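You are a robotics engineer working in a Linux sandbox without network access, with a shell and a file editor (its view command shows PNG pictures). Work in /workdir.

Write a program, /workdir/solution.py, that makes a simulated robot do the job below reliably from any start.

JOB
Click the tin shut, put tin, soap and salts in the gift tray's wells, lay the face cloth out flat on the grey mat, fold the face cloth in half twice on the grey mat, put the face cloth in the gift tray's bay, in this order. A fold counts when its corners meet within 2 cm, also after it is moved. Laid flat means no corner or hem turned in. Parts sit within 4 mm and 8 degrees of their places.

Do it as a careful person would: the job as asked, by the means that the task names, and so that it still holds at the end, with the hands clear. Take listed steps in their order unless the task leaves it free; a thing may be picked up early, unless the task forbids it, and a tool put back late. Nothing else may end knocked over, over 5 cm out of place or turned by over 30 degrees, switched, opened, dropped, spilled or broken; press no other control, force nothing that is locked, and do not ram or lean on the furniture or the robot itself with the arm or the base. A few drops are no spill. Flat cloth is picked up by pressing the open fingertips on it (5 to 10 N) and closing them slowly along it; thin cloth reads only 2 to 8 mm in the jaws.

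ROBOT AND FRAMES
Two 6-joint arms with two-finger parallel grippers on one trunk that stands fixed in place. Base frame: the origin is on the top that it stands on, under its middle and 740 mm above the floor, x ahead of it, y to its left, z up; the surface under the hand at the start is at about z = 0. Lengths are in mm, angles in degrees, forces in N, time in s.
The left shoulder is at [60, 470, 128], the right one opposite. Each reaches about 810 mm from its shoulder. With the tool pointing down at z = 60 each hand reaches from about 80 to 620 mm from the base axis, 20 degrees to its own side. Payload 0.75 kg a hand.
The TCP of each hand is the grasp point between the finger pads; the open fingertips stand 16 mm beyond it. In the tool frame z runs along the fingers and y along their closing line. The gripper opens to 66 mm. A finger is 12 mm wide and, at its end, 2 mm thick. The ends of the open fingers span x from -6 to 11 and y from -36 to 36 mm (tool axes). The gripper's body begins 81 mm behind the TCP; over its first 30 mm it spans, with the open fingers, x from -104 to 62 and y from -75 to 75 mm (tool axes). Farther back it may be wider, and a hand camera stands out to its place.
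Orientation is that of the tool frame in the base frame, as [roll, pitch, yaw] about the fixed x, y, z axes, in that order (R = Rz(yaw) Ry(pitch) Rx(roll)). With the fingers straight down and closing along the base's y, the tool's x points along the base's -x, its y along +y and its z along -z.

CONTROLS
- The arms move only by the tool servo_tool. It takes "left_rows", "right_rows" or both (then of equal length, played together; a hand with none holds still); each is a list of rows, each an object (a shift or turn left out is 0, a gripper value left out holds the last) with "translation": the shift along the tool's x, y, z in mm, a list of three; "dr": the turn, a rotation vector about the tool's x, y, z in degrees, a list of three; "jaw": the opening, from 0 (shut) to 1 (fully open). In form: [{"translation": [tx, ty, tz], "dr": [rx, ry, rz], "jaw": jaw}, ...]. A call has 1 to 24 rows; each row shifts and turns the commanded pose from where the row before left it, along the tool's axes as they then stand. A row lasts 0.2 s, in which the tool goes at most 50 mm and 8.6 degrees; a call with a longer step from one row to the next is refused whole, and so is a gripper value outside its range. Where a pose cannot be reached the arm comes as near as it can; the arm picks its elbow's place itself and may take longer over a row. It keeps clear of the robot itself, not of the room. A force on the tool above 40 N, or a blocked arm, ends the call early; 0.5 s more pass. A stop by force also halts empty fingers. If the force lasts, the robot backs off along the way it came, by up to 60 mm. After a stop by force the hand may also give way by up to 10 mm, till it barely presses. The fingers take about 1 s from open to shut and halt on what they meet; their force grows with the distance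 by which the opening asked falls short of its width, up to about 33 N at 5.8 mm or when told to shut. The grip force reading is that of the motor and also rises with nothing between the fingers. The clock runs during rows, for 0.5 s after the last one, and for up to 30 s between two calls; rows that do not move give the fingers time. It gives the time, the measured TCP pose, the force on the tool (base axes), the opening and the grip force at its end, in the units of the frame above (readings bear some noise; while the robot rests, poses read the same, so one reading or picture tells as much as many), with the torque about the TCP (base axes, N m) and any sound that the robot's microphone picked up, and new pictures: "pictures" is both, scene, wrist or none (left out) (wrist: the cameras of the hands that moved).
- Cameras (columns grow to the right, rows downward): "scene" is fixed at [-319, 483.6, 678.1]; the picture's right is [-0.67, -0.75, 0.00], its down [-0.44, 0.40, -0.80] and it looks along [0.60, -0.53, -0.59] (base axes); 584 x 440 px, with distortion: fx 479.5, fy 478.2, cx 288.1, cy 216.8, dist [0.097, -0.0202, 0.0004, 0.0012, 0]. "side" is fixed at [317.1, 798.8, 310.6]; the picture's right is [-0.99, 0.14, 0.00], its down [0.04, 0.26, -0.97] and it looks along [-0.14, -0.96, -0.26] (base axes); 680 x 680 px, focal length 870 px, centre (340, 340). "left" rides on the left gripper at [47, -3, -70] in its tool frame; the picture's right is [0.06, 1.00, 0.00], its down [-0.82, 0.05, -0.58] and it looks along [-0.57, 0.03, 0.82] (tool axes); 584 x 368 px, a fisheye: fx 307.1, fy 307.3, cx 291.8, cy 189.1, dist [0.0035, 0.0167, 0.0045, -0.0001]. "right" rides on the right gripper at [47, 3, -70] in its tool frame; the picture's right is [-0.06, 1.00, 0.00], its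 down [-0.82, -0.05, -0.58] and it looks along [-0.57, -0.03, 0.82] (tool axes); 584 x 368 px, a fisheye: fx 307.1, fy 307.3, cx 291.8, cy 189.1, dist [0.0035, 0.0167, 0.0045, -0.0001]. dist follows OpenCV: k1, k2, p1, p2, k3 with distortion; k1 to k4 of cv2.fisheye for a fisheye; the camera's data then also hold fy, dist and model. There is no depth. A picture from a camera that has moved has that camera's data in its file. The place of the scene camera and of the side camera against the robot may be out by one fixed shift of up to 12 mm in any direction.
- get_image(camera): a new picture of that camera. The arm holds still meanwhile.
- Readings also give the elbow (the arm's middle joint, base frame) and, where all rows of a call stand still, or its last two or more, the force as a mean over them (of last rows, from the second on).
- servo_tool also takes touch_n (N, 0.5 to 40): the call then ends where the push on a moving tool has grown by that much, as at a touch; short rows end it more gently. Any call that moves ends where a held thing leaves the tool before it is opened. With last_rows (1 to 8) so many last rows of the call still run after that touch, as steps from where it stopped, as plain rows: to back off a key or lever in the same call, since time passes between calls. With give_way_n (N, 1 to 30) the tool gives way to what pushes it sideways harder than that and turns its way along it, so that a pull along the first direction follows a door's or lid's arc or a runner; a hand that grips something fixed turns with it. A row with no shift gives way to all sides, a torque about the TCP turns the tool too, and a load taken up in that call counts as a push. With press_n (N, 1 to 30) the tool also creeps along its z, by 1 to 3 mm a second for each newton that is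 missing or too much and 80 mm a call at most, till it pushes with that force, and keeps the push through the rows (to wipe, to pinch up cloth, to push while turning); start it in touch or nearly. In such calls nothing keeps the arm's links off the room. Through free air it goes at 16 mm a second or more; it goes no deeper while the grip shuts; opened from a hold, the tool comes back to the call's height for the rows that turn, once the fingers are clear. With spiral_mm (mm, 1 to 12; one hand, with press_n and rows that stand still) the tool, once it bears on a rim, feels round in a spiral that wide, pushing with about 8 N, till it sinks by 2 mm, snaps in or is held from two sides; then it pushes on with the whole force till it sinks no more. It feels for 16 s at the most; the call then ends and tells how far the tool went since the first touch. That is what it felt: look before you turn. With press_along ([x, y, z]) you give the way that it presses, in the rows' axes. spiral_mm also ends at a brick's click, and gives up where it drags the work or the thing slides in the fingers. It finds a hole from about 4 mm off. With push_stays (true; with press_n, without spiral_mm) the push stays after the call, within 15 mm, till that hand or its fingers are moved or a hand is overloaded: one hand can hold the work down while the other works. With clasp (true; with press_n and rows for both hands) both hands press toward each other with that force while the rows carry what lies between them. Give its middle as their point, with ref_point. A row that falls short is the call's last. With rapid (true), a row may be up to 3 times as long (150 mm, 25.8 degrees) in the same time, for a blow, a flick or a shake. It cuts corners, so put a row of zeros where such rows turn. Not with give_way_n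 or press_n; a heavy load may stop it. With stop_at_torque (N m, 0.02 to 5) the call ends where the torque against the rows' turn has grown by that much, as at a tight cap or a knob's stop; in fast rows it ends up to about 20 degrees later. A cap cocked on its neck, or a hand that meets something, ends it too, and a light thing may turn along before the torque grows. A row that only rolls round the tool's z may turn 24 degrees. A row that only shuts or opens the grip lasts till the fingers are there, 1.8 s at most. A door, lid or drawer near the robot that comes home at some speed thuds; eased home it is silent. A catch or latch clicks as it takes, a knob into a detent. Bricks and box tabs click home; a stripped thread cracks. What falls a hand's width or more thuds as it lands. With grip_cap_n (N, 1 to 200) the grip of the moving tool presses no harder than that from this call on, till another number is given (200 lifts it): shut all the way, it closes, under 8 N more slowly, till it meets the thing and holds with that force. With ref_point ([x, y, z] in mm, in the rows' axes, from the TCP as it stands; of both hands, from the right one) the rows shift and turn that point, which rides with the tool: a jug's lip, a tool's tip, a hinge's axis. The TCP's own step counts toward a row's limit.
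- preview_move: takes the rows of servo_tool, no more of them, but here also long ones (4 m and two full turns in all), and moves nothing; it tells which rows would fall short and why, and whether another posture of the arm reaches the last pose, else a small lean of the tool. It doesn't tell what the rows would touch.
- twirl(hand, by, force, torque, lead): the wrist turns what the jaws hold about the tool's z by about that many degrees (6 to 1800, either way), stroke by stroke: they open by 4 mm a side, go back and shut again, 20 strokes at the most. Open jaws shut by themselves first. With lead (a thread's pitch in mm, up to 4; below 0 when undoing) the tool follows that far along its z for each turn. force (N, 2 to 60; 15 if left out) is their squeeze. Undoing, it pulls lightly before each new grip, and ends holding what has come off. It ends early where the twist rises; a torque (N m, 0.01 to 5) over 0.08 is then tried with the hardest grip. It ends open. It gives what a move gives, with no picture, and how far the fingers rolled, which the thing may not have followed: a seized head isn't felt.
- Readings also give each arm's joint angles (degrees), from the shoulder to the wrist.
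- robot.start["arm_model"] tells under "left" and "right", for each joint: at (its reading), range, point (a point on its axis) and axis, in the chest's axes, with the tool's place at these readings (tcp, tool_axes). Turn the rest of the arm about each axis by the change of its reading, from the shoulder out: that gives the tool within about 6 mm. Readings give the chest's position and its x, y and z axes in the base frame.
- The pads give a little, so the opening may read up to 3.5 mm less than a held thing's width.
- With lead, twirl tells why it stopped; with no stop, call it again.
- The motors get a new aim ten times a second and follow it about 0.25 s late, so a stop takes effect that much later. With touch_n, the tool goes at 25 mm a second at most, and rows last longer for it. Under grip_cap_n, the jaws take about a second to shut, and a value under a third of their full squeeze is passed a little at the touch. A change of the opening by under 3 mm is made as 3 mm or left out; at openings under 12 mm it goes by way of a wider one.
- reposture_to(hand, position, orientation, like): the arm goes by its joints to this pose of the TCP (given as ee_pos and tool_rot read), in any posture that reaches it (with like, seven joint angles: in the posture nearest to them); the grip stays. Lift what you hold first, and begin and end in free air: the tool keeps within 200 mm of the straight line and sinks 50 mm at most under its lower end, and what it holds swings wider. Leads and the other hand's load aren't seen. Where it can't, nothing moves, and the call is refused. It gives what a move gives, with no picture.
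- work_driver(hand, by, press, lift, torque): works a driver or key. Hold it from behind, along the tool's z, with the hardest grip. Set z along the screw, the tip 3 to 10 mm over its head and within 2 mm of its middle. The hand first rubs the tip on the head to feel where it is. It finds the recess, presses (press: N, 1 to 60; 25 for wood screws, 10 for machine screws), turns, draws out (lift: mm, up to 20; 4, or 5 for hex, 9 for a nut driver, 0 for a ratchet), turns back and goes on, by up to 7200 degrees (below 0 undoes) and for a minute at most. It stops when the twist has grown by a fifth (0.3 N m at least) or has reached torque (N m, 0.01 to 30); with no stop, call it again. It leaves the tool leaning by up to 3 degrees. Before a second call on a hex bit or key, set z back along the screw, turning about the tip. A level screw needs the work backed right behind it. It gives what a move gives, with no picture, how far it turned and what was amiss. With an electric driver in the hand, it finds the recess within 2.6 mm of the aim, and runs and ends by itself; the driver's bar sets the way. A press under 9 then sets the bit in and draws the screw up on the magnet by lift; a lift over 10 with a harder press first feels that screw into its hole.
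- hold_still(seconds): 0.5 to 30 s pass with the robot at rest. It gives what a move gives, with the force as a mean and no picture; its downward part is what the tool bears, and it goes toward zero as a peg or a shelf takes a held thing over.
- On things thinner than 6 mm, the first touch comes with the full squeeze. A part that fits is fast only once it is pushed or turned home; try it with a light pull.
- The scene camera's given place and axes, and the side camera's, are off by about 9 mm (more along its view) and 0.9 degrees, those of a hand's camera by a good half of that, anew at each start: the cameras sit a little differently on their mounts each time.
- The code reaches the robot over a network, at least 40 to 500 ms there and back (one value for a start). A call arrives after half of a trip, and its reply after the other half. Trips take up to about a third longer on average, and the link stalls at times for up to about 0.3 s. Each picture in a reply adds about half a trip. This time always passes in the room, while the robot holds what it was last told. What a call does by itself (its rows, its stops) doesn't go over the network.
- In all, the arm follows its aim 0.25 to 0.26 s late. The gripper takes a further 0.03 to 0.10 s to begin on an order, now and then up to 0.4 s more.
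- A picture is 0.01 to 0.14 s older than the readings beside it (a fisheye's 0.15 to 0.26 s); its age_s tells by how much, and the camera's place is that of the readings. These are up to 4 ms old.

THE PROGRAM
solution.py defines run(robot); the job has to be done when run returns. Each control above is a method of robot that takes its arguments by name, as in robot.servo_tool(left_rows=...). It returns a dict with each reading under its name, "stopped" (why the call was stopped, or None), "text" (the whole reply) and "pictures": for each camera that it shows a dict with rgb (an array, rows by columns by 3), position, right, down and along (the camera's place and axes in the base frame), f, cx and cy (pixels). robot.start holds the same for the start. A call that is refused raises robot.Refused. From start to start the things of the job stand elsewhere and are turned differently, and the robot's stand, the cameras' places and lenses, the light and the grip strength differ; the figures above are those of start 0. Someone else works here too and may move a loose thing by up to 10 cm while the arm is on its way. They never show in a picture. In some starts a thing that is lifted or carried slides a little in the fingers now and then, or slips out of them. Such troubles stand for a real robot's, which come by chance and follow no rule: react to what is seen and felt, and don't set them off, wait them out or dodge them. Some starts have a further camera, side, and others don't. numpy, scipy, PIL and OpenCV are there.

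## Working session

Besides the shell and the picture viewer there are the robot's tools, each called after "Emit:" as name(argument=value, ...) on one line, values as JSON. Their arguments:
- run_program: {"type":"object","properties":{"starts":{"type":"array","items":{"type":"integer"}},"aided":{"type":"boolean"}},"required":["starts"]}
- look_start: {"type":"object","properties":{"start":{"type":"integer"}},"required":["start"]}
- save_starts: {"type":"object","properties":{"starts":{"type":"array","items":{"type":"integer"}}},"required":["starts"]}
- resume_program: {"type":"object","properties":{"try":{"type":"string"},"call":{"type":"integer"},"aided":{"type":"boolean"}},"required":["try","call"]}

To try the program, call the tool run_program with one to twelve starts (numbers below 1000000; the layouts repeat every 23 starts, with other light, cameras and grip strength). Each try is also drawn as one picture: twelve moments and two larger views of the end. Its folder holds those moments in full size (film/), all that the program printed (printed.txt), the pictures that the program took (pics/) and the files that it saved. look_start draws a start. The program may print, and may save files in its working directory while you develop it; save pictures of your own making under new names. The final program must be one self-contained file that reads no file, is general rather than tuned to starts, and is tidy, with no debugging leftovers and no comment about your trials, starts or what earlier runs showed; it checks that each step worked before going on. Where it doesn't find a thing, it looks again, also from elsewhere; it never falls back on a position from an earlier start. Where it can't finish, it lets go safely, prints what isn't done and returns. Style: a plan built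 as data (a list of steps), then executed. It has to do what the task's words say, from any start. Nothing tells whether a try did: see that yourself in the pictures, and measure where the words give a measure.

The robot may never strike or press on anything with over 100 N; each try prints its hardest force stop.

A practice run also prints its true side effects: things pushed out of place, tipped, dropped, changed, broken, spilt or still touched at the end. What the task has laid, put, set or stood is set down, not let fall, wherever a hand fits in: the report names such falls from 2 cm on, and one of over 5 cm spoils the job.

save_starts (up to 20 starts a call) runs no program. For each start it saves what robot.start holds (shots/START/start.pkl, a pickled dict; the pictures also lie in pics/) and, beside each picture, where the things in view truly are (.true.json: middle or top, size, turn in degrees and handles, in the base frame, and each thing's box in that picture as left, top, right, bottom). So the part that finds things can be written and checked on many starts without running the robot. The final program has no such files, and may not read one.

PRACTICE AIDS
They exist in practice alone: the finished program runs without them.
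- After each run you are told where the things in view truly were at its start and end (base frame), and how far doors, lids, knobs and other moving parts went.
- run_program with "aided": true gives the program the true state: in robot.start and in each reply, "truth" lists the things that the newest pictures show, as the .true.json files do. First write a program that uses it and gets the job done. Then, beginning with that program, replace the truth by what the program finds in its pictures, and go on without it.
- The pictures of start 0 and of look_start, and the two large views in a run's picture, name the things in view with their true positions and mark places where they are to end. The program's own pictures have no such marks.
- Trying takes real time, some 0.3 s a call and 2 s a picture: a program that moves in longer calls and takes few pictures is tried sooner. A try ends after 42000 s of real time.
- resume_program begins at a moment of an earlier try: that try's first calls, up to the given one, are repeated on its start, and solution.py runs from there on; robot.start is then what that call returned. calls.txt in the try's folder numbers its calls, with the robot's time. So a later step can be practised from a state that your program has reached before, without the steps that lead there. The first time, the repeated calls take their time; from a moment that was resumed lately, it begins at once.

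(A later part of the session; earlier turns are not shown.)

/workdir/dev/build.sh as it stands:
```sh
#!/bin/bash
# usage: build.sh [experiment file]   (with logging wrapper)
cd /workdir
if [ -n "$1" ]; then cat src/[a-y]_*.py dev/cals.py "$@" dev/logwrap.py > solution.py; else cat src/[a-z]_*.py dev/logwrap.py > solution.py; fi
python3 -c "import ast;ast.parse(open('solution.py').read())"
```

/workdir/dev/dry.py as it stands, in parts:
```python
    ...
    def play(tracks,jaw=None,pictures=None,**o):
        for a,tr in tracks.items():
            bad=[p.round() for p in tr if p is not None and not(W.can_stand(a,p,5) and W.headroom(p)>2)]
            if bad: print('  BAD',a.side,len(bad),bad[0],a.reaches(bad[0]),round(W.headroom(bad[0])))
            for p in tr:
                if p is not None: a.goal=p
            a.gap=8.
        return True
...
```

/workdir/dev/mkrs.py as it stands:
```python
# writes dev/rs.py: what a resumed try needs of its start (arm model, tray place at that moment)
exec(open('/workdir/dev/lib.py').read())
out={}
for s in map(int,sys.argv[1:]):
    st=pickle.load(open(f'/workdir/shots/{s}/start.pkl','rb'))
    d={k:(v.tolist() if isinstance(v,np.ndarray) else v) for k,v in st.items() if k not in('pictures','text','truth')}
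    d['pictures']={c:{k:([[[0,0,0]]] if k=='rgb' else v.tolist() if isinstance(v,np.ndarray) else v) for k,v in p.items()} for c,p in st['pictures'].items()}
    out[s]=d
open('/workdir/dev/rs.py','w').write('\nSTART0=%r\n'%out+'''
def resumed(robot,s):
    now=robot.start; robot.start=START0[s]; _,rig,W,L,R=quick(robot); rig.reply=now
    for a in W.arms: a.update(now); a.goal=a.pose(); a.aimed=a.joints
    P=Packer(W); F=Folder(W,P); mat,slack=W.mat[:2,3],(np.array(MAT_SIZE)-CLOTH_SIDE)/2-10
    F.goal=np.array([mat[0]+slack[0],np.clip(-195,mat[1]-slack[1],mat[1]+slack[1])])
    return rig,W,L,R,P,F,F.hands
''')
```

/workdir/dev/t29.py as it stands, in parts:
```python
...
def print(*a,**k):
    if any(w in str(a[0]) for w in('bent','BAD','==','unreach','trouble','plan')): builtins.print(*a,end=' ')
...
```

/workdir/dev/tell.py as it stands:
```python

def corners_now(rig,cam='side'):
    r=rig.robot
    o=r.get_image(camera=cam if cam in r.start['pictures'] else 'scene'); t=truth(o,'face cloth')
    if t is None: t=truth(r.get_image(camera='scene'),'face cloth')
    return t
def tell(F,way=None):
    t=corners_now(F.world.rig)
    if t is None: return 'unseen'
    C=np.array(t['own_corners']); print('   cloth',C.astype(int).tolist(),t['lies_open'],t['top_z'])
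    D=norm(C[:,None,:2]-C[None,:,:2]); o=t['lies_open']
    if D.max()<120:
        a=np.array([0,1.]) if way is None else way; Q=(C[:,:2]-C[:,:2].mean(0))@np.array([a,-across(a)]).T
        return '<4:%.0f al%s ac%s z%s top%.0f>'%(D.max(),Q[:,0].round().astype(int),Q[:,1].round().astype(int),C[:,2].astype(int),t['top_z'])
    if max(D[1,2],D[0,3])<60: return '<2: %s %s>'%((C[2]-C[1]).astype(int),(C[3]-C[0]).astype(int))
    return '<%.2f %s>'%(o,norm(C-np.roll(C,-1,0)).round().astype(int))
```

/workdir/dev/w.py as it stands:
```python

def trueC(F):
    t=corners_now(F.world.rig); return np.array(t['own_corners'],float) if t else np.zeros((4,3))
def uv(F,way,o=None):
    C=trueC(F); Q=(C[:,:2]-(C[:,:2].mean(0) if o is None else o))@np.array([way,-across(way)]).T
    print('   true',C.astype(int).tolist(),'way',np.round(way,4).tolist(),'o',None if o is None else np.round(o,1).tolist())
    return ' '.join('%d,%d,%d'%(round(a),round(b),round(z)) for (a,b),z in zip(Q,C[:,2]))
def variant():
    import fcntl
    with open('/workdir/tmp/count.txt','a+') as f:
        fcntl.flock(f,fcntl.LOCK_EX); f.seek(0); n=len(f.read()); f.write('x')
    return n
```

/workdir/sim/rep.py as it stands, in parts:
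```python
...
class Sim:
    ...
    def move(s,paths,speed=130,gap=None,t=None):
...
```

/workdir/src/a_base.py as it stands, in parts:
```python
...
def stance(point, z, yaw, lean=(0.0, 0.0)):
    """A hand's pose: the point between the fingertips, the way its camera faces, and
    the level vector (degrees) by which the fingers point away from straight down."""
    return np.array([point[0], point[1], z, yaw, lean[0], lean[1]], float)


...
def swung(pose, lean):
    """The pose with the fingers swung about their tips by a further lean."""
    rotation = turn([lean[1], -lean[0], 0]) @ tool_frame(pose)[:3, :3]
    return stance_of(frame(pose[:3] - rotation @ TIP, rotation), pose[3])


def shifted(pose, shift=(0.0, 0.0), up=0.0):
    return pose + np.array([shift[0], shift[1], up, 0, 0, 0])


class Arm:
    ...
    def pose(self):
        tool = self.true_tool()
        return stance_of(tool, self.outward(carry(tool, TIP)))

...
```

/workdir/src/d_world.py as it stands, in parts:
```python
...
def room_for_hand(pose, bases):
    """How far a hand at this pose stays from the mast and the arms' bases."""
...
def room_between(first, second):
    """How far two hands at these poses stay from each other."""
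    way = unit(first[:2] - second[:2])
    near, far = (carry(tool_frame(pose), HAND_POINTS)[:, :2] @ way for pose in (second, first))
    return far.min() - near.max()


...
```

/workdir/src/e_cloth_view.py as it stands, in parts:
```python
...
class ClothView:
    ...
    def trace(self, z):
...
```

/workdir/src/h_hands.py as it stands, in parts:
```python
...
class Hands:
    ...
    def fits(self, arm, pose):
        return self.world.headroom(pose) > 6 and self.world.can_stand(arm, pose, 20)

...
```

Emit:
run_program(starts=[1,3,4,5,6,7,8,9,11,12,13,16], aided=true)

```text
start 1: the program ran to its end; ended at 222 s after 96 calls; force stops 0; side effects: none; picture: runs/030_start1/film.png
truly, at the start (base frame, mm): scrub tin middle [242.0, 87.0, 23.0], turned 88.0 degrees; soap bar middle [340.0, 181.0, 20.0], turned 80.0 degrees; bath salt tube middle [244.0, 187.0, 37.0], turned 88.0 degrees; tin lid middle [339.0, 85.0, 12.0], turned 88.0 degrees; face cloth middle [306.0, -437.0, 22.0], its own corners [[272.0, -508.0, 3.0], [355.0, -454.0, 3.0], [352.0, -302.0, 3.0], [209.0, -481.0, 4.0]], 33% lying open; grey mat top [185.0, -110.0, 0.0], turned 90.0 degrees; gift tray's bay top [297.0, 135.0, 6.0], turned 88.0 degrees; gift tray middle [256.0, 136.0, 12.0], turned 88.0 degrees; cotton bud pot middle [675.0, -380.0, 48.0], turned -75.0 degrees
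truly, at the end (base frame, mm): scrub tin middle [242.0, 87.0, 23.0], turned 88.0 degrees; soap bar middle [340.0, 181.0, 20.0], turned 80.0 degrees; bath salt tube middle [240.0, 196.0, 37.0], turned 72.0 degrees; tin lid middle [339.0, 85.0, 12.0], turned 88.0 degrees; face cloth middle [222.0, -101.0, 12.0], its own corners [[171.0, -36.0, 22.0], [167.0, -24.0, 13.0], [155.0, -36.0, 12.0], [152.0, -36.0, 5.0]], 28% lying open; grey mat top [185.0, -110.0, 0.0], turned 90.0 degrees; gift tray's bay top [297.0, 135.0, 6.0], turned 88.0 degrees; gift tray middle [256.0, 136.0, 12.0], turned 88.0 degrees; cotton bud pot middle [675.0, -380.0, 48.0], turned -75.0 degrees; jar candle middle [665.0, -500.0, 45.0], turned -100.0 degrees
wall 802 s |

start 3: the program ran to its end; ended at 228 s after 101 calls; force stops 0; side effects: none; picture: runs/030_start3/film.png
truly, at the start (base frame, mm): scrub tin middle [267.0, 243.0, 23.0], turned -96.0 degrees; soap bar middle [164.0, 155.0, 20.0], turned -104.0 degrees; bath salt tube middle [259.0, 143.0, 37.0], turned -96.0 degrees; tin lid middle [170.0, 250.0, 12.0], turned -96.0 degrees; face cloth middle [283.0, -552.0, 21.0], its own corners [[271.0, -627.0, 5.0], [336.0, -551.0, 3.0], [284.0, -411.0, 3.0], [194.0, -623.0, 4.0]], 34% lying open; grey mat top [185.0, -210.0, 0.0], turned 90.0 degrees; gift tray's bay top [209.0, 198.0, 6.0], turned -96.0 degrees; gift tray middle [250.0, 194.0, 12.0], turned -96.0 degrees
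truly, at the end (base frame, mm): scrub tin middle [267.0, 243.0, 23.0], turned -96.0 degrees; soap bar middle [163.0, 155.0, 20.0], turned -104.0 degrees; tin lid middle [148.0, 279.0, 12.0], turned -111.0 degrees; face cloth middle [250.0, 107.0, 26.0], its own corners [[281.0, -73.0, 6.0], [254.0, 77.0, 25.0], [154.0, 267.0, 35.0], [262.0, 98.0, 18.0]], 36% lying open; grey mat top [185.0, -210.0, 0.0], turned 90.0 degrees; gift tray's bay top [209.0, 198.0, 6.0], turned -96.0 degrees; gift tray middle [250.0, 194.0, 12.0], turned -96.0 degrees
wall 896 s |

start 4: the program ran to its end; ended at 277 s after 103 calls; force stops 0; side effects: face cloth is still touched; picture: runs/030_start4/film.png
truly, at the start (base frame, mm): scrub tin middle [204.0, 263.0, 23.0], turned -86.0 degrees; soap bar middle [117.0, 158.0, 20.0], turned -94.0 degrees; bath salt tube middle [213.0, 163.0, 37.0], turned -86.0 degrees; tin lid middle [108.0, 254.0, 12.0], turned -86.0 degrees; face cloth middle [310.0, -505.0, 20.0], its own corners [[286.0, -575.0, 4.0], [364.0, -515.0, 3.0], [335.0, -363.0, 3.0], [205.0, -560.0, 4.0]], 35% lying open; grey mat top [185.0, -210.0, 0.0], turned 90.0 degrees; gift tray's bay top [155.0, 209.0, 6.0], turned -86.0 degrees; gift tray middle [196.0, 212.0, 12.0], turned -86.0 degrees; cotton bud pot middle [675.0, -480.0, 48.0], turned -75.0 degrees
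truly, at the end (base frame, mm): scrub tin middle [204.0, 263.0, 23.0], turned -86.0 degrees; soap bar middle [117.0, 158.0, 20.0], turned -94.0 degrees; bath salt tube middle [213.0, 163.0, 37.0], turned -86.0 degrees; tin lid middle [108.0, 254.0, 12.0], turned -86.0 degrees; face cloth middle [218.0, -166.0, 12.0], its own corners [[163.0, -95.0, 25.0], [160.0, -97.0, 19.0], [154.0, -97.0, 3.0], [174.0, -110.0, 42.0]], 25% lying open; grey mat top [185.0, -210.0, 0.0], turned 90.0 degrees; gift tray's bay top [155.0, 209.0, 6.0], turned -86.0 degrees; gift tray middle [196.0, 212.0, 12.0], turned -86.0 degrees; cotton bud pot middle [675.0, -480.0, 48.0], turned -75.0 degrees
wall 975 s |

start 5: the program ran to its end; ended at 260 s after 100 calls; force stops 0; side effects: none; picture: runs/030_start5/film.png
truly, at the start (base frame, mm): scrub tin middle [288.0, 172.0, 23.0], turned 105.0 degrees; soap bar middle [354.0, 290.0, 20.0], turned 97.0 degrees; bath salt tube middle [261.0, 268.0, 37.0], turned 105.0 degrees; tin lid middle [381.0, 198.0, 12.0], turned 105.0 degrees; face cloth middle [271.0, -333.0, 21.0], its own corners [[260.0, -407.0, 5.0], [327.0, -338.0, 3.0], [285.0, -192.0, 3.0], [179.0, -399.0, 5.0]], 35% lying open; grey mat top [185.0, -60.0, 0.0], turned 90.0 degrees; gift tray's bay top [327.0, 233.0, 6.0], turned 105.0 degrees; gift tray middle [287.0, 223.0, 12.0], turned 105.0 degrees; cotton bud pot middle [675.0, -330.0, 48.0], turned -75.0 degrees
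truly, at the end (base frame, mm): scrub tin middle [288.0, 172.0, 23.0], turned 105.0 degrees; soap bar middle [353.0, 292.0, 20.0], turned 94.0 degrees; bath salt tube middle [225.0, 291.0, 26.0], turned 69.0 degrees; tin lid middle [380.0, 199.0, 12.0], turned 106.0 degrees; face cloth middle [340.0, 225.0, 28.0], its own corners [[273.0, 252.0, 51.0], [263.0, 282.0, 34.0], [253.0, 281.0, 30.0], [254.0, 275.0, 19.0]], 19% lying open; grey mat top [185.0, -60.0, 0.0], turned 90.0 degrees; gift tray's bay top [327.0, 233.0, 6.0], turned 105.0 degrees; gift tray middle [287.0, 223.0, 12.0], turned 105.0 degrees; jar candle middle [665.0, -450.0, 45.0], turned -100.0 degrees; cotton bud pot middle [675.0, -330.0, 48.0], turned -75.0 degrees
wall 1036 s |

start 6: the program ran to its end; ended at 439 s after 169 calls; force stops 1, the hardest at 42 N; side effects: face cloth is still touched; picture: runs/030_start6/film.png
truly, at the start (base frame, mm): scrub tin middle [285.0, 184.0, 23.0], turned -172.0 degrees; soap bar middle [176.0, 264.0, 20.0], turned 180.0 degrees; bath salt tube middle [186.0, 169.0, 37.0], turned -172.0 degrees; tin lid middle [270.0, 280.0, 12.0], turned -172.0 degrees; face cloth middle [277.0, -406.0, 22.0], its own corners [[249.0, -476.0, 6.0], [329.0, -418.0, 3.0], [301.0, -267.0, 3.0], [179.0, -457.0, 4.0]], 33% lying open; grey mat top [185.0, -110.0, 0.0], turned 90.0 degrees; gift tray's bay top [229.0, 230.0, 6.0], turned -172.0 degrees; gift tray middle [234.0, 189.0, 12.0], turned -172.0 degrees; cotton bud pot middle [675.0, -380.0, 48.0], turned -75.0 degrees
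truly, at the end (base frame, mm): scrub tin middle [285.0, 184.0, 23.0], turned -172.0 degrees; soap bar middle [175.0, 264.0, 20.0], turned 180.0 degrees; bath salt tube middle [186.0, 169.0, 37.0], turned -172.0 degrees; tin lid middle [269.0, 280.0, 12.0], turned -175.0 degrees; face cloth middle [270.0, 186.0, 42.0], its own corners [[325.0, 71.0, 36.0], [194.0, 260.0, 57.0], [191.0, 260.0, 51.0], [190.0, 261.0, 37.0]], 24% lying open; grey mat top [185.0, -110.0, 0.0], turned 90.0 degrees; gift tray's bay top [229.0, 230.0, 6.0], turned -172.0 degrees; gift tray middle [234.0, 189.0, 12.0], turned -172.0 degrees; cotton bud pot middle [675.0, -380.0, 48.0], turned -75.0 degrees; jar candle middle [665.0, -500.0, 45.0], turned -100.0 degrees
wall 1366 s |

start 7: the program ran to its end; ended at 255 s after 103 calls; force stops 1, the hardest at 55 N; side effects: none; picture: runs/030_start7/film.png
truly, at the start (base frame, mm): scrub tin middle [304.0, 177.0, 23.0], turned -175.0 degrees; soap bar middle [198.0, 263.0, 20.0], turned 177.0 degrees; bath salt tube middle [204.0, 167.0, 37.0], turned -175.0 degrees; tin lid middle [294.0, 274.0, 12.0], turned -175.0 degrees; face cloth middle [316.0, -575.0, 21.0], its own corners [[284.0, -648.0, 5.0], [366.0, -592.0, 3.0], [358.0, -439.0, 3.0], [210.0, -613.0, 5.0]], 34% lying open; grey mat top [185.0, -210.0, 0.0], turned 90.0 degrees; gift tray's bay top [250.0, 226.0, 6.0], turned -175.0 degrees; gift tray middle [253.0, 185.0, 12.0], turned -175.0 degrees
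truly, at the end (base frame, mm): scrub tin middle [304.0, 177.0, 23.0], turned -175.0 degrees; soap bar middle [197.0, 284.0, 20.0], turned 176.0 degrees; bath salt tube middle [204.0, 167.0, 37.0], turned -175.0 degrees; tin lid middle [294.0, 274.0, 12.0], turned -175.0 degrees; face cloth middle [298.0, 101.0, 34.0], its own corners [[279.0, -17.0, 3.0], [301.0, 99.0, 28.0], [233.0, 272.0, 16.0], [295.0, 23.0, 67.0]], 39% lying open; grey mat top [185.0, -210.0, 0.0], turned 90.0 degrees; gift tray's bay top [250.0, 226.0, 6.0], turned -175.0 degrees; gift tray middle [253.0, 185.0, 12.0], turned -175.0 degrees; cotton bud pot middle [675.0, -480.0, 48.0], turned -75.0 degrees
wall 1021 s |

start 8: the program ran to its end; ended at 257 s after 96 calls; force stops 0; side effects: none; picture: runs/030_start8/film.png
truly, at the start (base frame, mm): scrub tin middle [213.0, 35.0, 23.0], turned 41.0 degrees; soap bar middle [349.0, 29.0, 20.0], turned 33.0 degrees; bath salt tube middle [287.0, 103.0, 37.0], turned 41.0 degrees; tin lid middle [279.0, -36.0, 12.0], turned 41.0 degrees; face cloth middle [294.0, -450.0, 21.0], its own corners [[263.0, -521.0, 5.0], [346.0, -465.0, 3.0], [330.0, -313.0, 3.0], [199.0, -499.0, 6.0]], 34% lying open; grey mat top [185.0, -160.0, 0.0], turned 90.0 degrees; gift tray's bay top [286.0, 28.0, 6.0], turned 41.0 degrees
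truly, at the end (base frame, mm): scrub tin middle [178.0, 144.0, 23.0], turned 43.0 degrees; soap bar middle [349.0, 143.0, 20.0], turned 33.0 degrees; bath salt tube middle [287.0, 216.0, 37.0], turned 41.0 degrees; tin lid middle [255.0, 72.0, 12.0], turned 56.0 degrees; face cloth middle [291.0, 146.0, 33.0], its own corners [[207.0, 142.0, 45.0], [198.0, 161.0, 43.0], [203.0, 157.0, 27.0], [205.0, 148.0, 15.0]], 21% lying open; grey mat top [185.0, -160.0, 0.0], turned 90.0 degrees; gift tray's bay top [286.0, 141.0, 6.0], turned 41.0 degrees; gift tray middle [259.0, 172.0, 12.0], turned 41.0 degrees; cotton bud pot middle [675.0, -430.0, 48.0], turned -75.0 degrees
wall 1043 s |

start 9: the program ran to its end; ended at 100 s after 36 calls; force stops 0; side effects: none; picture: runs/030_start9/film.png
truly, at the start (base frame, mm): scrub tin middle [299.0, 244.0, 23.0], turned -136.0 degrees; soap bar middle [163.0, 243.0, 20.0], turned -144.0 degrees; bath salt tube middle [229.0, 173.0, 37.0], turned -136.0 degrees; tin lid middle [230.0, 312.0, 12.0], turned -136.0 degrees; face cloth middle [305.0, -537.0, 21.0], its own corners [[285.0, -610.0, 7.0], [361.0, -547.0, 3.0], [327.0, -397.0, 3.0], [213.0, -598.0, 4.0]], 34% lying open; grey mat top [185.0, -210.0, 0.0], turned 90.0 degrees; gift tray's bay top [226.0, 247.0, 6.0], turned -136.0 degrees; gift tray middle [255.0, 218.0, 12.0], turned -136.0 degrees
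truly, at the end (base frame, mm): scrub tin middle [299.0, 244.0, 23.0], turned -136.0 degrees; soap bar middle [163.0, 243.0, 20.0], turned -144.0 degrees; bath salt tube middle [229.0, 173.0, 37.0], turned -136.0 degrees; tin lid middle [230.0, 312.0, 12.0], turned -136.0 degrees; face cloth middle [223.0, -207.0, 3.0], its own corners [[349.0, -361.0, 3.0], [367.0, -90.0, 4.0], [96.0, -54.0, 3.0], [76.0, -324.0, 7.0]], 99% lying open; grey mat top [185.0, -210.0, 0.0], turned 90.0 degrees; gift tray's bay top [226.0, 247.0, 6.0], turned -136.0 degrees; gift tray middle [255.0, 218.0, 12.0], turned -136.0 degrees; body gel board middle [545.0, -275.0, -201.0], turned -90.0 degrees; cotton bud pot middle [675.0, -480.0, 48.0], turned -75.0 degrees; pot lid middle [560.0, -595.0, -190.0], turned -90.0 degrees; jar candle middle [665.0, -600.0, 45.0], turned -100.0 degrees; pot lid middle [635.0, -525.0, -190.0], turned -90.0 degrees
wall 337 s |

start 11: the program ran to its end; ended at 206 s after 77 calls; force stops 0; side effects: none; picture: runs/030_start11/film.png
truly, at the start (base frame, mm): scrub tin middle [231.0, 211.0, 23.0], turned -39.0 degrees; soap bar middle [249.0, 76.0, 20.0], turned -47.0 degrees; bath salt tube middle [311.0, 150.0, 37.0], turned -39.0 degrees; tin lid middle [172.0, 134.0, 12.0], turned -39.0 degrees; face cloth middle [285.0, -480.0, 23.0], its own corners [[284.0, -554.0, 6.0], [335.0, -471.0, 3.0], [251.0, -342.0, 3.0], [225.0, -564.0, 4.0]], 31% lying open; grey mat top [185.0, -210.0, 0.0], turned 90.0 degrees; gift tray's bay top [237.0, 138.0, 6.0], turned -39.0 degrees; gift tray middle [263.0, 170.0, 12.0], turned -39.0 degrees
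truly, at the end (base frame, mm): scrub tin middle [231.0, 211.0, 23.0], turned -39.0 degrees; soap bar middle [249.0, 76.0, 20.0], turned -47.0 degrees; bath salt tube middle [311.0, 150.0, 37.0], turned -39.0 degrees; tin lid middle [172.0, 134.0, 12.0], turned -39.0 degrees; face cloth middle [216.0, -193.0, 8.0], its own corners [[192.0, -326.0, 15.0], [212.0, -54.0, 17.0], [145.0, -58.0, 3.0], [143.0, -326.0, 5.0]], 50% lying open; grey mat top [185.0, -210.0, 0.0], turned 90.0 degrees; gift tray's bay top [237.0, 138.0, 6.0], turned -39.0 degrees; gift tray middle [263.0, 170.0, 12.0], turned -39.0 degrees
wall 671 s |

start 12: the program ran to its end; ended at 234 s after 97 calls; force stops 0; side effects: none; picture: runs/030_start12/film.png
truly, at the start (base frame, mm): scrub tin middle [222.0, 262.0, 23.0], turned -75.0 degrees; soap bar middle [156.0, 144.0, 20.0], turned -83.0 degrees; bath salt tube middle [249.0, 166.0, 37.0], turned -75.0 degrees; tin lid middle [129.0, 236.0, 12.0], turned -75.0 degrees; face cloth middle [309.0, -542.0, 23.0], its own corners [[299.0, -616.0, 5.0], [359.0, -537.0, 3.0], [291.0, -402.0, 3.0], [231.0, -619.0, 4.0]], 32% lying open; grey mat top [185.0, -210.0, 0.0], turned 90.0 degrees; gift tray's bay top [183.0, 201.0, 6.0], turned -75.0 degrees; gift tray middle [223.0, 211.0, 12.0], turned -75.0 degrees
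truly, at the end (base frame, mm): scrub tin middle [222.0, 263.0, 23.0], turned -75.0 degrees; soap bar middle [153.0, 148.0, 20.0], turned -77.0 degrees; tin lid middle [130.0, 248.0, 12.0], turned -77.0 degrees; face cloth middle [209.0, 179.0, 36.0], its own corners [[133.0, 249.0, 21.0], [286.0, 195.0, 32.0], [142.0, 223.0, 21.0], [113.0, 223.0, 30.0]], 24% lying open; grey mat top [185.0, -210.0, 0.0], turned 90.0 degrees; gift tray middle [223.0, 211.0, 12.0], turned -75.0 degrees; cotton bud pot middle [675.0, -480.0, 48.0], turned -75.0 degrees
wall 1019 s |

start 13: the program ran to its end; ended at 184 s after 76 calls; force stops 0; side effects: none; picture: runs/030_start13/film.png
truly, at the start (base frame, mm): scrub tin middle [195.0, 181.0, 23.0], turned 40.0 degrees; soap bar middle [330.0, 170.0, 20.0], turned 32.0 degrees; bath salt tube middle [271.0, 246.0, 37.0], turned 40.0 degrees; tin lid middle [258.0, 107.0, 12.0], turned 40.0 degrees; face cloth middle [306.0, -482.0, 23.0], its own corners [[293.0, -555.0, 7.0], [358.0, -481.0, 3.0], [296.0, -343.0, 3.0], [228.0, -554.0, 4.0]], 32% lying open; grey mat top [185.0, -210.0, 0.0], turned 90.0 degrees; gift tray's bay top [267.0, 171.0, 6.0], turned 40.0 degrees; gift tray middle [241.0, 203.0, 12.0], turned 40.0 degrees
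truly, at the end (base frame, mm): scrub tin middle [195.0, 181.0, 23.0], turned 40.0 degrees; soap bar middle [330.0, 170.0, 20.0], turned 32.0 degrees; bath salt tube middle [271.0, 246.0, 37.0], turned 40.0 degrees; tin lid middle [258.0, 107.0, 12.0], turned 40.0 degrees; face cloth middle [212.0, -181.0, 7.0], its own corners [[197.0, -319.0, 15.0], [196.0, -46.0, 15.0], [135.0, -51.0, 3.0], [154.0, -322.0, 5.0]], 50% lying open; grey mat top [185.0, -210.0, 0.0], turned 90.0 degrees; gift tray's bay top [267.0, 171.0, 6.0], turned 40.0 degrees; gift tray middle [241.0, 203.0, 12.0], turned 40.0 degrees
wall 651 s |

start 16: the program ran to its end; ended at 142 s after 53 calls; force stops 1, the hardest at 44 N; side effects: face cloth is still touched; picture: runs/030_start16/film.png
truly, at the start (base frame, mm): scrub tin middle [281.0, 268.0, 23.0], turned -102.0 degrees; soap bar middle [169.0, 190.0, 20.0], turned -110.0 degrees; bath salt tube middle [263.0, 169.0, 37.0], turned -102.0 degrees; tin lid middle [185.0, 285.0, 12.0], turned -102.0 degrees; face cloth middle [328.0, -442.0, 23.0], its own corners [[316.0, -513.0, 3.0], [379.0, -440.0, 3.0], [316.0, -302.0, 3.0], [243.0, -512.0, 4.0]], 32% lying open; grey mat top [185.0, -110.0, 0.0], turned 90.0 degrees; gift tray's bay top [219.0, 229.0, 6.0], turned -102.0 degrees; gift tray middle [259.0, 221.0, 12.0], turned -102.0 degrees; cotton bud pot middle [675.0, -380.0, 48.0], turned -75.0 degrees
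truly, at the end (base frame, mm): scrub tin middle [281.0, 268.0, 23.0], turned -102.0 degrees; soap bar middle [169.0, 190.0, 20.0], turned -110.0 degrees; bath salt tube middle [263.0, 169.0, 37.0], turned -102.0 degrees; tin lid middle [185.0, 285.0, 12.0], turned -102.0 degrees; face cloth middle [209.0, -148.0, 7.0], its own corners [[148.0, -288.0, 3.0], [144.0, -280.0, 20.0], [145.0, -11.0, 17.0], [142.0, -12.0, 5.0]], 51% lying open; grey mat top [185.0, -110.0, 0.0], turned 90.0 degrees; gift tray's bay top [219.0, 229.0, 6.0], turned -102.0 degrees; gift tray middle [259.0, 221.0, 12.0], turned -102.0 degrees
wall 540 s |
```

```bash
cd /workdir; cat > dev/sum.py <<'E'
import sys,re,glob
run=int(sys.argv[1]); skip=sys.argv[2].split(',') if len(sys.argv)>2 else []
only=sys.argv[3].split(',') if len(sys.argv)>3 else None
for d in sorted(glob.glob('/workdir/runs/%03d_*'%run),key=lambda d:int(d.split('start')[1])):
    if only and d.split('start')[1] not in only: continue
    T=[l[1:].strip() for l in open(d+'/trace.txt') if l.startswith('!')]
    if any(t.startswith('V') for t in T) and 'ALL' not in skip: T=T[[t.startswith('V') for t in T].index(True)+1:]
    out=' | '.join(t for t in T if t.split()[0] not in skip)
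    out=re.sub(r'array\(|\)','',out); out=re.sub(r'(\d)\.(?=[\s\],])',r'\1',out); out=re.sub(r'\[\s+','[',out); out=re.sub(r'\s+',' ',out)
    print('S'+d.split('start')[1],out)
E
python3 dev/sum.py 30 plan,taut,down,laid,bay
```

```text
S1 corner [-1.1 -4.6] | corner [-0.5 2.9] | took [4.0, 7.0] [[-6, -5, 2], [-2, 3, 2]] -28,-276,3 -274,-262,6 -264,-5,7 -27,2,6 | corner [-1 6.3] | corner [-3.4 1.2] | apex ['41.8', '39.7'] -7,-277,3 -161,-270,99 -163,-9,94 -10,0,6 | done -7,-277,3 0,-266,19 -9,0,18 -5,-2,6 <0.51 [21 266 13 275]> | strip [285 134 273 140] 4.8 | corner [0 0.3] | took [7.2] [[0, 4, 5]] -283,41,3 -274,13,16 -20,4,18 -23,-1,6 | corner [0 0.5] | apex ['45.8'] -179,47,106 -169,19,114 -4,3,18 -7,-1,6 | done -1,25,23 10,17,18 -4,2,15 -7,-1,6 <4:26 al[-1 10 -3 -6] ac[14 6 -9 -12] z[23 18 15 6] top40> | square [135 153 152 130] 12.8 | stack [-4.7 0.4] <4:26 al[-1 10 -3 -6] ac[14 6 -9 -12] z[23 18 15 6] top40> | took 20.4 <4:15 al[-5 3 -1 4] ac[6 4 -4 -6] z[29 10 18 6] top40> | hang 20.2 <4:19 al[-3 9 -3 -3] ac[10 6 -6 -9] z[22 13 12 5] top39>
S3 corner [-2 0.1] | corner [-2.5 0.1] | took [8.4, 8.9] [[-4, -5, 5], [-1, 3, 5]] -254,-288,2 -247,-34,3 -10,-7,3 -12,-284,8 | corner [-10 0.5] | corner [-12.7 0.7] | apex ['42.6', '35.8'] -153,-278,95 -161,-16,84 3,-8,3 4,-284,8 | done -38,-272,15 -71,-3,17 -2,-7,3 11,-284,8 <0.50 [271 70 277 51]> | strip [286 147 277 127] 11.8 | corner [0 0.3] | took [9.2] [[2, 2, 7]] -259,61,32 -11,72,16 -21,-9,3 -293,22,4 | corner [-0.8 -5.9] | apex ['49.6'] -141,58,129 10,62,16 -4,-18,3 -183,28,101 | done -7,53,30 18,68,15 3,-13,3 -23,5,22 <4:82 al[-4 20 5 -21] ac[25 40 -41 -23] z[30 15 3 22] top42> | square [154 140 144 134] 11.9 | stack [-3.8 2.5] <4:82 al[-8 14 10 -18] ac[24 42 -40 -26] z[30 15 3 22] top42> | took 4.3 <4:72 al[-6 15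 8 -17] ac[22 35 -37 -20] z[27 12 33 23] top44> | hang 4.3 <2: [-34 20 232] [-29 -49 43]>
S4 corner [-3.9 6.2] | corner [-3.3 0.2] | took [8.6, 7.7] [[-2, -6, 1], [-0, 5, 1]] -276,-268,3 -263,-18,2 -24,1,3 -28,-276,6 | corner [-9.2 0.5] | corner [-9.7 0.5] | apex ['42.9', '35.6'] -169,-267,99 -168,-16,85 -5,-3,3 -10,-280,6 | done 4,-271,5 -4,-3,16 0,-6,3 -12,-280,5 <2: [-4 -3 -13] [15 -10 0]> | strip [286 138 278 141] 4.3 | corner [-0.5 -4.6] | took [8.4] [[2, 4, 5]] -285,19,25 -21,1,16 -24,-3,3 -287,50,3 | corner [-0.1 -1 ] | apex ['40.6'] -160,5,127 -5,3,16 -8,-2,3 -173,45,105 | done -1,7,20 -5,3,15 -8,-2,3 -12,19,24 <4:22 al[5 2 -2 -5] ac[0 -4 -9 13] z[20 15 3 24] top30> | square [141 143 143 132] 7.3 | stack [-6.3 2.3] <4:22 al[5 2 -1 -7] ac[1 -4 -9 12] z[20 15 3 24] top30> | trouble the face cloth was not caught
S5 corner [-3.2 -1.3] | corner [-4.5 2.7] | took [4.2, 8.4] [[-6, -4, 5], [-4, 4, 4]] -24,-280,3 -269,-263,5 -260,-5,8 -19,-2,6 | corner [-3.2 2.1] | corner [-4.4 4.7] | apex ['39.1', '42.7'] -11,-277,3 -162,-271,100 -162,-3,97 -7,-1,6 | done -3,-275,3 2,-265,16 -20,4,15 -12,-3,7 <0.52 [17 270 13 272]> | strip [284 135 282 140] 4.1 | corner [0 0.5] | took [10.8] [[1, 3, 5]] -295,19,3 -278,5,38 -19,5,15 -26,-3,7 | corner [-0.2 -4.4] | apex ['45.5'] -181,25,105 -142,6,140 -3,2,15 -9,-5,7 | done -17,12,23 -1,8,15 -3,1,10 -9,-5,6 <4:19 al[-9 7 4 -2] ac[8 4 -3 -9] z[23 15 10 6] top44> | square [141 141 146 134] 7.2 | stack [-4.1 -0.1] <4:19 al[-10 6 4 -2] ac[8 4 -3 -9] z[23 15 10 6] top44> | took 7.8 <4:27 al[-14 4 4 5] ac[10 3 -4 -9] z[49 31 24 15] top53> | hang 7.2 <4:43 al[-25 10 8 7] ac[18 0 -8 -10] z[281 253 246 237] top281>
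S6 corner [1.6 -1.4] | corner [1.8 2.1] | took [3.9, 3.9] [[-3, -2, 4], [-1, 6, 5]] -32,-277,3 -276,-272,7 -273,-11,8 -36,2,5 | corner [1.8 -2.3] | corner [-0.6 0 ] | apex ['40.4', '37.3'] -6,-275,3 -153,-268,101 -161,-2,91 -11,4,5 | done -6,-278,3 4,-266,17 -6,4,17 2,-3,5 <0.50 [21 270 16 275]> | strip [288 138 278 141] 4.5 | corner [-0.2 -2.6] | took [6.7] [[0, 5, 6]] -284,45,14 -276,20,33 -21,10,17 -27,2,5 | corner [-0.3 -3.3] | apex ['44.6'] -165,37,112 -121,18,137 -2,8,17 -9,1,5 | done -10,24,24 3,13,16 -2,6,10 -9,1,5 <4:23 al[-6 7 3 -5] ac[13 2 -5 -10] z[24 16 10 5] top45> | square [137 144 150 134] 5.7 | stack [-4.4 0.4] <4:23 al[-7 7 3 -4] ac[12 2 -4 -10] z[24 16 10 5] top45> | took 3.9 <4:21 al[-9 2 2 6] ac[10 0 -4 -6] z[40 24 17 4] top49> | hang 3.0 <4:37 al[-20 10 7 3] ac[17 -4 -6 -6] z[273 247 241 227] top273> | trouble the face cloth slipped from the fingers
S7 corner [-2.7 0.1] | corner [-2.6 0.1] | took [6.8, 10.4] [[-3, -5, 5], [1, 2, 5]] -270,-293,2 -262,-43,9 -24,-7,3 -23,-284,6 | corner [-13.9 0.7] | corner [-12.4 0.6] | apex ['36.1', '37.9'] -169,-278,88 -172,-26,88 -13,-9,3 -10,-285,6 | done -61,-271,14 -81,-8,21 -19,-7,3 -9,-284,6 <0.49 [263 65 277 54]> | strip [279 143 288 124] 12.9 | corner [-0.1 -1.1] | took [9.2] [[3, 2, 7]] -272,72,32 -28,72,21 -35,2,3 -306,36,3 | corner [1 9.3] | apex ['26.4'] -163,66,130 -23,62,21 -32,-8,3 -204,38,107 | done -9,49,18 -23,38,15 -45,-13,3 -26,0,29 <4:72 al[17 3 -19 -1] ac[31 19 -32 -19] z[18 15 3 29] top38> | square [141 130 154 135] 7.7 | stack [-9 0.3] <4:72 al[14 0 -16 2] ac[32 20 -34 -18] z[18 15 3 29] top38> | took 3.8 <4:40 al[8 -3 -1 -5] ac[16 20 -20 -16] z[10 9 9 26] top44> | hang 3.4 <0.17 [40 235 263 111]>
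S8 corner [-0.5 1.6] | corner [-3 0] | took [3.8, 8.5] [[-4, -6, 4], [-2, 4, 3]] -16,-276,3 -262,-266,6 -259,-6,8 -17,3,6 | corner [-2.3 5.7] | corner [-5.3 8.5] | apex ['38.9', '41.5'] 2,-278,3 -154,-274,101 -153,-6,92 -1,0,6 | done 6,-276,3 14,-267,17 5,-2,17 12,-5,6 <0.51 [18 265 13 271]> | strip [286 138 270 138] 7.3 | corner [-0 -0.7] | took [7.4] [[2, 6, 5]] -280,35,10 -282,23,18 -14,2,17 -18,-4,7 | corner [-0.1 -1 ] | apex ['46.3'] -169,23,103 -172,14,113 -2,3,17 -6,-3,7 | done -18,6,24 -1,-6,16 -2,1,11 -6,-3,6 <4:21 al[-11 6 4 1] ac[7 -5 2 -3] z[24 16 11 6] top45> | square [136 140 148 139] 3.1 | stack [1.1 -1.1] <4:21 al[-12 6 4 1] ac[6 -5 2 -3] z[24 16 11 6] top45> | took 8.7 <4:17 al[-11 4 3 5] ac[4 -4 0 0] z[45 24 13 4] top47> | hang 8.3 <4:16 al[4 6 -4 -6] ac[8 -8 -2 3] z[276 233 224 216] top276>
S9 corner [-0.9 0 ] | corner None | trouble the face cloth is not where it was
S11 corner [-1.1 0.1] | corner [-4.1 0.2] | took [8.3, 5.0] [[-3, -6, 4], [-2, 4, 3]] -260,-276,2 -262,-18,5 -21,1,3 -18,-276,5 | corner [-5.5 0.3] | corner [-4.7 0.2] | apex ['39.2', '40.8'] -155,-273,98 -157,-11,89 -1,-3,3 -1,-279,5 | done -47,-275,15 -52,-2,17 14,-10,3 2,-277,5 <0.50 [273 69 268 50]> | strip [288 143 272 128] 6.5 | corner None | trouble the face cloth is not where it was
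S12 corner [-0.2 0 ] | corner [-6.3 0.3] | took [8.1, 8.8] [[-3, -3, 3], [-2, 3, 3]] -251,-282,2 -249,-27,6 -9,-3,3 -9,-281,6 | corner [-14.2 0.8] | corner [-15.9 0.9] | apex ['38.2', '39.9'] -164,-274,98 -166,-12,88 0,-5,3 -1,-282,6 | done -56,-264,20 -68,5,17 6,-7,3 -1,-281,6 <0.50 [269 76 274 59]> | strip [279 146 299 120] 26.5 | trouble the first fold's corners do not meet | corner [-0.3 -2.8] | took [7.3] [[2, 2, 4]] -283,72,32 -32,72,17 -46,-2,3 -316,33,3 | corner None | apex ['28.4'] -155,56,132 -14,68,17 -29,-5,3 -196,23,107 | done 5,18,7 -17,52,14 -42,-5,3 -37,-20,24 <4:74 al[27 6 -19 -14] ac[7 40 -16 -31] z[7 14 3 24] top48> | square [182 154 154 134] 62.2 | trouble the second fold's corners do not meet | stack [-3 -0.7] <4:74 al[26 2 -18 -10] ac[10 41 -18 -32] z[7 14 3 24] top48> | took 7.0 <4:64 al[0 8 -8 0] ac[-10 42 -10 -21] z[1 14 7 19] top51> | hang 6.8 <4:58 al[-12 22 -12 1] ac[-6 34 -7 -20] z[221 216 233 238] top272>
S13 corner [1.3 -0.3] | corner [0.7 0 ] | took [11.0, 8.5] [[-3, -3, 4], [-1, 2, 6]] -274,-274,3 -265,-12,4 -18,-3,3 -26,-280,5 | corner [-4.1 1.4] | corner [-3.8 -0 ] | apex ['36.7', '36.8'] -158,-274,99 -155,-10,84 -1,0,3 -3,-276,5 | done -48,-272,15 -50,1,15 11,-4,3 -5,-275,5 <0.50 [273 62 272 44]> | strip [285 141 279 128] 5.2 | corner None | trouble the face cloth is not where it was
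S16 corner [-2.6 1.5] | corner [-4.9 2.6] | took [4.1, 8.5] [[-6, -6, 2], [-3, 4, 0]] -20,-280,3 -263,-266,6 -257,-9,7 -18,-2,4 | corner [-0.9 2.1] | corner [-5.4 4.2] | apex ['41.3', '43.5'] 2,-279,3 -153,-270,103 -155,-8,95 -1,-1,4 | done 2,-279,3 6,-271,20 8,-7,17 11,-8,5 <0.52 [19 264 12 271]> | strip [288 139 268 141] 3.9 | corner [-0.1 -0.8] | trouble the face cloth was not caught
```

```bash
cd /workdir && python3 dev/sum.py 30 corner,took,apex,done,strip,square,stack,hang,laid,bay 1,6,8,13; for s in 16 6 7; do grep -i -B1 'stop' runs/030_start$s/trace.txt | cut -c1-330; done; grep -A8 '^!  stack' runs/030_start4/trace.txt | cut -c1-200; python3 dev/tags.py 30 13,1 side took,down,done,took:1,down:1,done:1 6 0.85 130
```

```text
S1 plan 8 41 -4,-275,3 -279,-269,4 -281,6,3 -5,2,7 | taut [[387.6, -21.8, 8.4], [388.2, -243.9, 10.7]] -5,-271,3 -251,-264,14 -248,-1,14 -9,6,6 | down [[1, -0, 4], [1, 1, 1]] -7,-277,3 -62,-263,19 -77,-8,24 -10,0,6 | plan 0 10 -275,15,3 -264,8,19 2,5,18 0,1,6 | taut [[196.6, -267.6, 16.2]] -262,41,17 -255,14,28 0,4,18 -4,-1,6 | down [[0, 2, 0]] -86,49,27 -76,21,36 -4,3,17 -7,-1,7
S6 plan 12 41 -5,-276,3 -284,-281,4 -287,-3,3 -9,2,5 | taut [[396 , -39.7, 5.7], [392.4, -264.3, 8.8]] -8,-277,3 -251,-276,12 -249,-9,9 -13,2,5 | down [[1, 1, 4], [1, -0, 1]] -4,-277,3 -56,-263,20 -72,0,23 -11,1,5 | plan 0 10 -280,28,3 -269,17,17 1,10,17 -6,3,5 | taut [[196.2, -283.7, 16.1]] -263,42,28 -256,19,41 -3,8,17 -9,2,5 | down [[1, 1, 1]] -73,32,31 -37,11,60 -2,7,15 -9,1,5 | trouble the face cloth slipped from the fingers
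S8 plan 16 28 7,-275,3 -268,-273,4 -271,2,3 5,1,6 | taut [[389 , -68.7, 6.6], [386.3, -292.4, 11.1]] 6,-273,3 -239,-267,15 -239,-2,11 2,5,6 | down [[1, -1, 6], [-1, -0, -0]] 8,-274,3 -55,-267,17 -64,-5,24 -1,0,6 | plan 0 10 -274,17,3 -265,9,17 0,0,17 -4,-7,6 | taut [[200.5, -314.7, 16.3]] -263,37,22 -263,23,30 0,3,17 -4,-4,7 | down [[-1, -0, -1]] -83,17,26 -83,8,33 -2,2,15 -6,-3,7
S13 plan 20 39 -278,-280,3 -274,-2,4 2,-2,3 1,-277,5 | taut [[389.5, -74.1, 7.7], [391.4, -302 , 9.8]] -248,-273,10 -239,-10,3 2,2,3 1,-275,5 | down [[1, -1, 5], [-0, 0, -1]] -57,-268,17 -61,-10,15 -1,-1,3 -10,-276,5 | plan 0 10 -272,55,15 1,60,15 -3,-1,3 -274,12,5 | trouble the face cloth is not where it was
#52 t139.4 w525 R [ 204.8 -259.9   32.9] F[1. 0. 3.] g60.2/0  
#53 t142.1 w540 R [ 205.2 -264.1   20.1] F[-0. -0.  3.] g44.5/0  stops so far: 1, the hardest at 44 N | stopped in row 8 (right hand): the force on the tool passed its limit at 44 N (the readings are from after the stop); the commanded pose is now the measured one
#168 t433.5 w1318 L [312.2 168.5 259.5] F[ 6. -7.  2.] g3.0/33  
#169 t438.6 w1366 L [201.7 250.5  50.3] F[-2.  4.  1.] g3.0/33  stops so far: 1, the hardest at 42 N | stopped in row 22 (left hand): the force on the tool passed its limit at 42 N (the readings are from after the stop); the commanded pose is now the measured one
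#94 t230.1 w975 L [201.3 245.   52.7] F[  4. -18.  26.] g63.6/0  
#95 t231.1 w983 L [200.9 249.1  53. ] F[ 0. -1.  1.] g65.6/0  stops so far: 1, the hardest at 55 N | stopped in row 2 (left hand): the force on the tool passed its limit at 55 N (the readings are from after the stop); the commanded pose is now the measured one
#96 t236.6 w992 L [236.8 210.6 255. ] F[-4.  3. -4.] g66.0/0  stops so far: 1, the hardest at 55 N
#97 t237.4 w994 L [237.5 212.1 262.1] F[ 0. -2. -3.] g66.0/0 ['left'] stops so far: 1, the hardest at 55 N
#98 t240.2 w999 L [238.7 212.5 264.2] F[ 1. -1. -2.] g0.0/19 ['left'] stops so far: 1, the hardest at 55 N
   view [291.2 165.3] area 0.22 open 0.75
#99 t245.9 w1006 L [272.7 175.1 278.5] F[-4.  5. -4.] g66.0/0  stops so far: 1, the hardest at 55 N
#100 t251.2 w1014 L [297.1 152.5 291.8] F[-5.  6. -5.] g66.0/0 ['left'] stops so far: 1, the hardest at 55 N
#101 t253.9 w1018 L [297.2 152.3 292.1] F[-2.  4. -3.] g0.0/19 ['left'] stops so far: 1, the hardest at 55 N
!  stack [-6.3  2.3] <4:22 al[ 5  2 -1 -7] ac[ 1 -4 -9 12] z[20 15  3 24] top30>
#101 t272.5 w947 L [ 167.5 -108.8   35.3] F[-2. 15. -1.] g66.0/0  
#102 t273.6 w953 L [ 167.6 -110.4   28.9] F[ 0. -3.  2.] g66.0/0  
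#103 t276.7 w975 L [ 167.7 -110.6   22.7] F[  2. -11.   4.] g41.8/0  stopped in row 8 (left hand): the held thing left the tool; the commanded pose is now the measured one
! trouble the face cloth was not caught
12
```

View /workdir/tmp/m1.png

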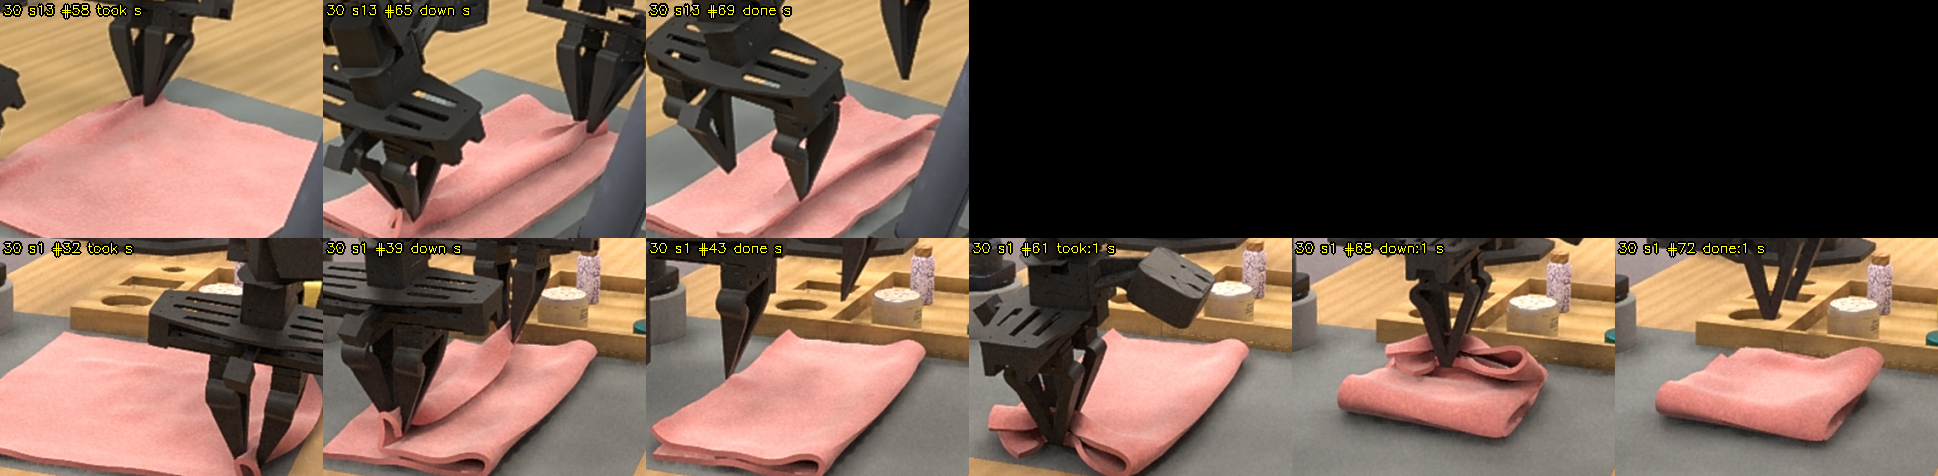

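```bash
cd /workdir
for s in 13 12 7; do grep -B3 '^!  down' runs/030_start$s/trace.txt | grep '^#' | head -2 | cut -c1-160; done; python3 dev/mkrs.py 13 12 7 1 6 8
cat > dev/e16.py <<'E'

def run(robot):
    rig,W,L,R,P,F,H=resumed(robot,S); n=variant(); print('! V',n)
    way=np.array([-1.,0]); arms=[L,R]; O=np.array([150.,-50])
    def go(pts,jaw=None,pics=None): rig.play({a:[shifted(G[a],way*u,z) for u,z in pts] for a in arms},jaw=jaw,pictures=pics)
    lean=[0,25,40][n%3]
    if lean:
        E={a:swung(stance(a.goal,15,a.goal[3],(0,a.goal[5]*(.4 if a is L else .4))),-way*lean) for a in arms}
        print('! fits',[(H.fits(a,E[a]),round(room_for_hand(E[a],[L.base,R.base]))) for a in arms],round(room_between(E[L],E[R])))
        rig.move({a:[E[a]] for a in arms},rest=2)
    G={a:a.goal.copy() for a in arms}
    print('! down',[a.pose()[:3].round() for a in arms],uv(F,way,O))
    c,s=math.cos(math.radians(lean)),math.sin(math.radians(lean))
    go([(0,33*s*k/5) for k in(1,2,3,4,5,5)],66); print('! open',uv(F,way,O))
    go([(10,33*s+5),(20,33*s+8),(38,33*s+12),(38,50),(38,70),(38,70)])
    print('! done',uv(F,way,O))
S=13
E
dev/build.sh dev/rs.py dev/tell.py dev/w.py dev/e16.py; : > tmp/count.txt
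```

```text
#64 t158.0 w581 L [209.4 -59.   34.6] F[ 2. -2.  4.] g5.3/26 R [ 193.8 -298.9   27.2] F[2. 1. 5.] g7.8/23 ['right', 'left'] 
#65 get_image side
#46 t120.8 w494 L [208.5 -69.7  36.5] F[ 1. -2.  4.] g7.9/20 R [ 183.  -304.6   30.5] F[ 2. -0.  5.] g8.7/21 ['right', 'left'] 
#47 get_image side
#46 t119.2 w492 L [219.4 -75.2  40.3] F[ 0. -1.  4.] g6.0/14 R [ 188.2 -312.3   27.5] F[ 1. -1.  6.] g5.2/24 ['right', 'left'] 
#47 get_image side
```

Emit:
resume_program(try="030_start13", call=64, aided=true)

```text
start 13: the program ran to its end; ended at 163 s after 5 calls; force stops 0; side effects: none; picture: runs/031_start13/film.png
truly, at the start (base frame, mm): scrub tin middle [195.0, 181.0, 23.0], turned 40.0 degrees; soap bar middle [330.0, 170.0, 20.0], turned 32.0 degrees; bath salt tube middle [271.0, 246.0, 37.0], turned 40.0 degrees; tin lid middle [258.0, 107.0, 12.0], turned 40.0 degrees; face cloth middle [306.0, -482.0, 23.0], its own corners [[293.0, -555.0, 7.0], [358.0, -481.0, 3.0], [296.0, -343.0, 3.0], [228.0, -554.0, 4.0]], 32% lying open; grey mat top [185.0, -210.0, 0.0], turned 90.0 degrees; gift tray's bay top [267.0, 171.0, 6.0], turned 40.0 degrees; gift tray middle [241.0, 203.0, 12.0], turned 40.0 degrees
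truly, at the end (base frame, mm): scrub tin middle [195.0, 181.0, 23.0], turned 40.0 degrees; soap bar middle [330.0, 170.0, 20.0], turned 32.0 degrees; bath salt tube middle [271.0, 246.0, 37.0], turned 40.0 degrees; tin lid middle [258.0, 107.0, 12.0], turned 40.0 degrees; face cloth middle [216.0, -183.0, 8.0], its own corners [[205.0, -319.0, 15.0], [199.0, -47.0, 15.0], [140.0, -52.0, 3.0], [157.0, -323.0, 5.0]], 50% lying open; grey mat top [185.0, -210.0, 0.0], turned 90.0 degrees; gift tray's bay top [267.0, 171.0, 6.0], turned 40.0 degrees; gift tray middle [241.0, 203.0, 12.0], turned 40.0 degrees
wall 32 s | ! V 0 / ! down [array([207., -72.,  20.]), array([ 196., -295.,   15.])] -56,-264,17 -57,-6,15 3,2,3 -9,-273,5 / ! open -55,-269,16 -67,3,15 1,3,3 -7,-273,5 / ! done -54,-269,15 -49,3,15 10,-2,3 -7,-273,5
```

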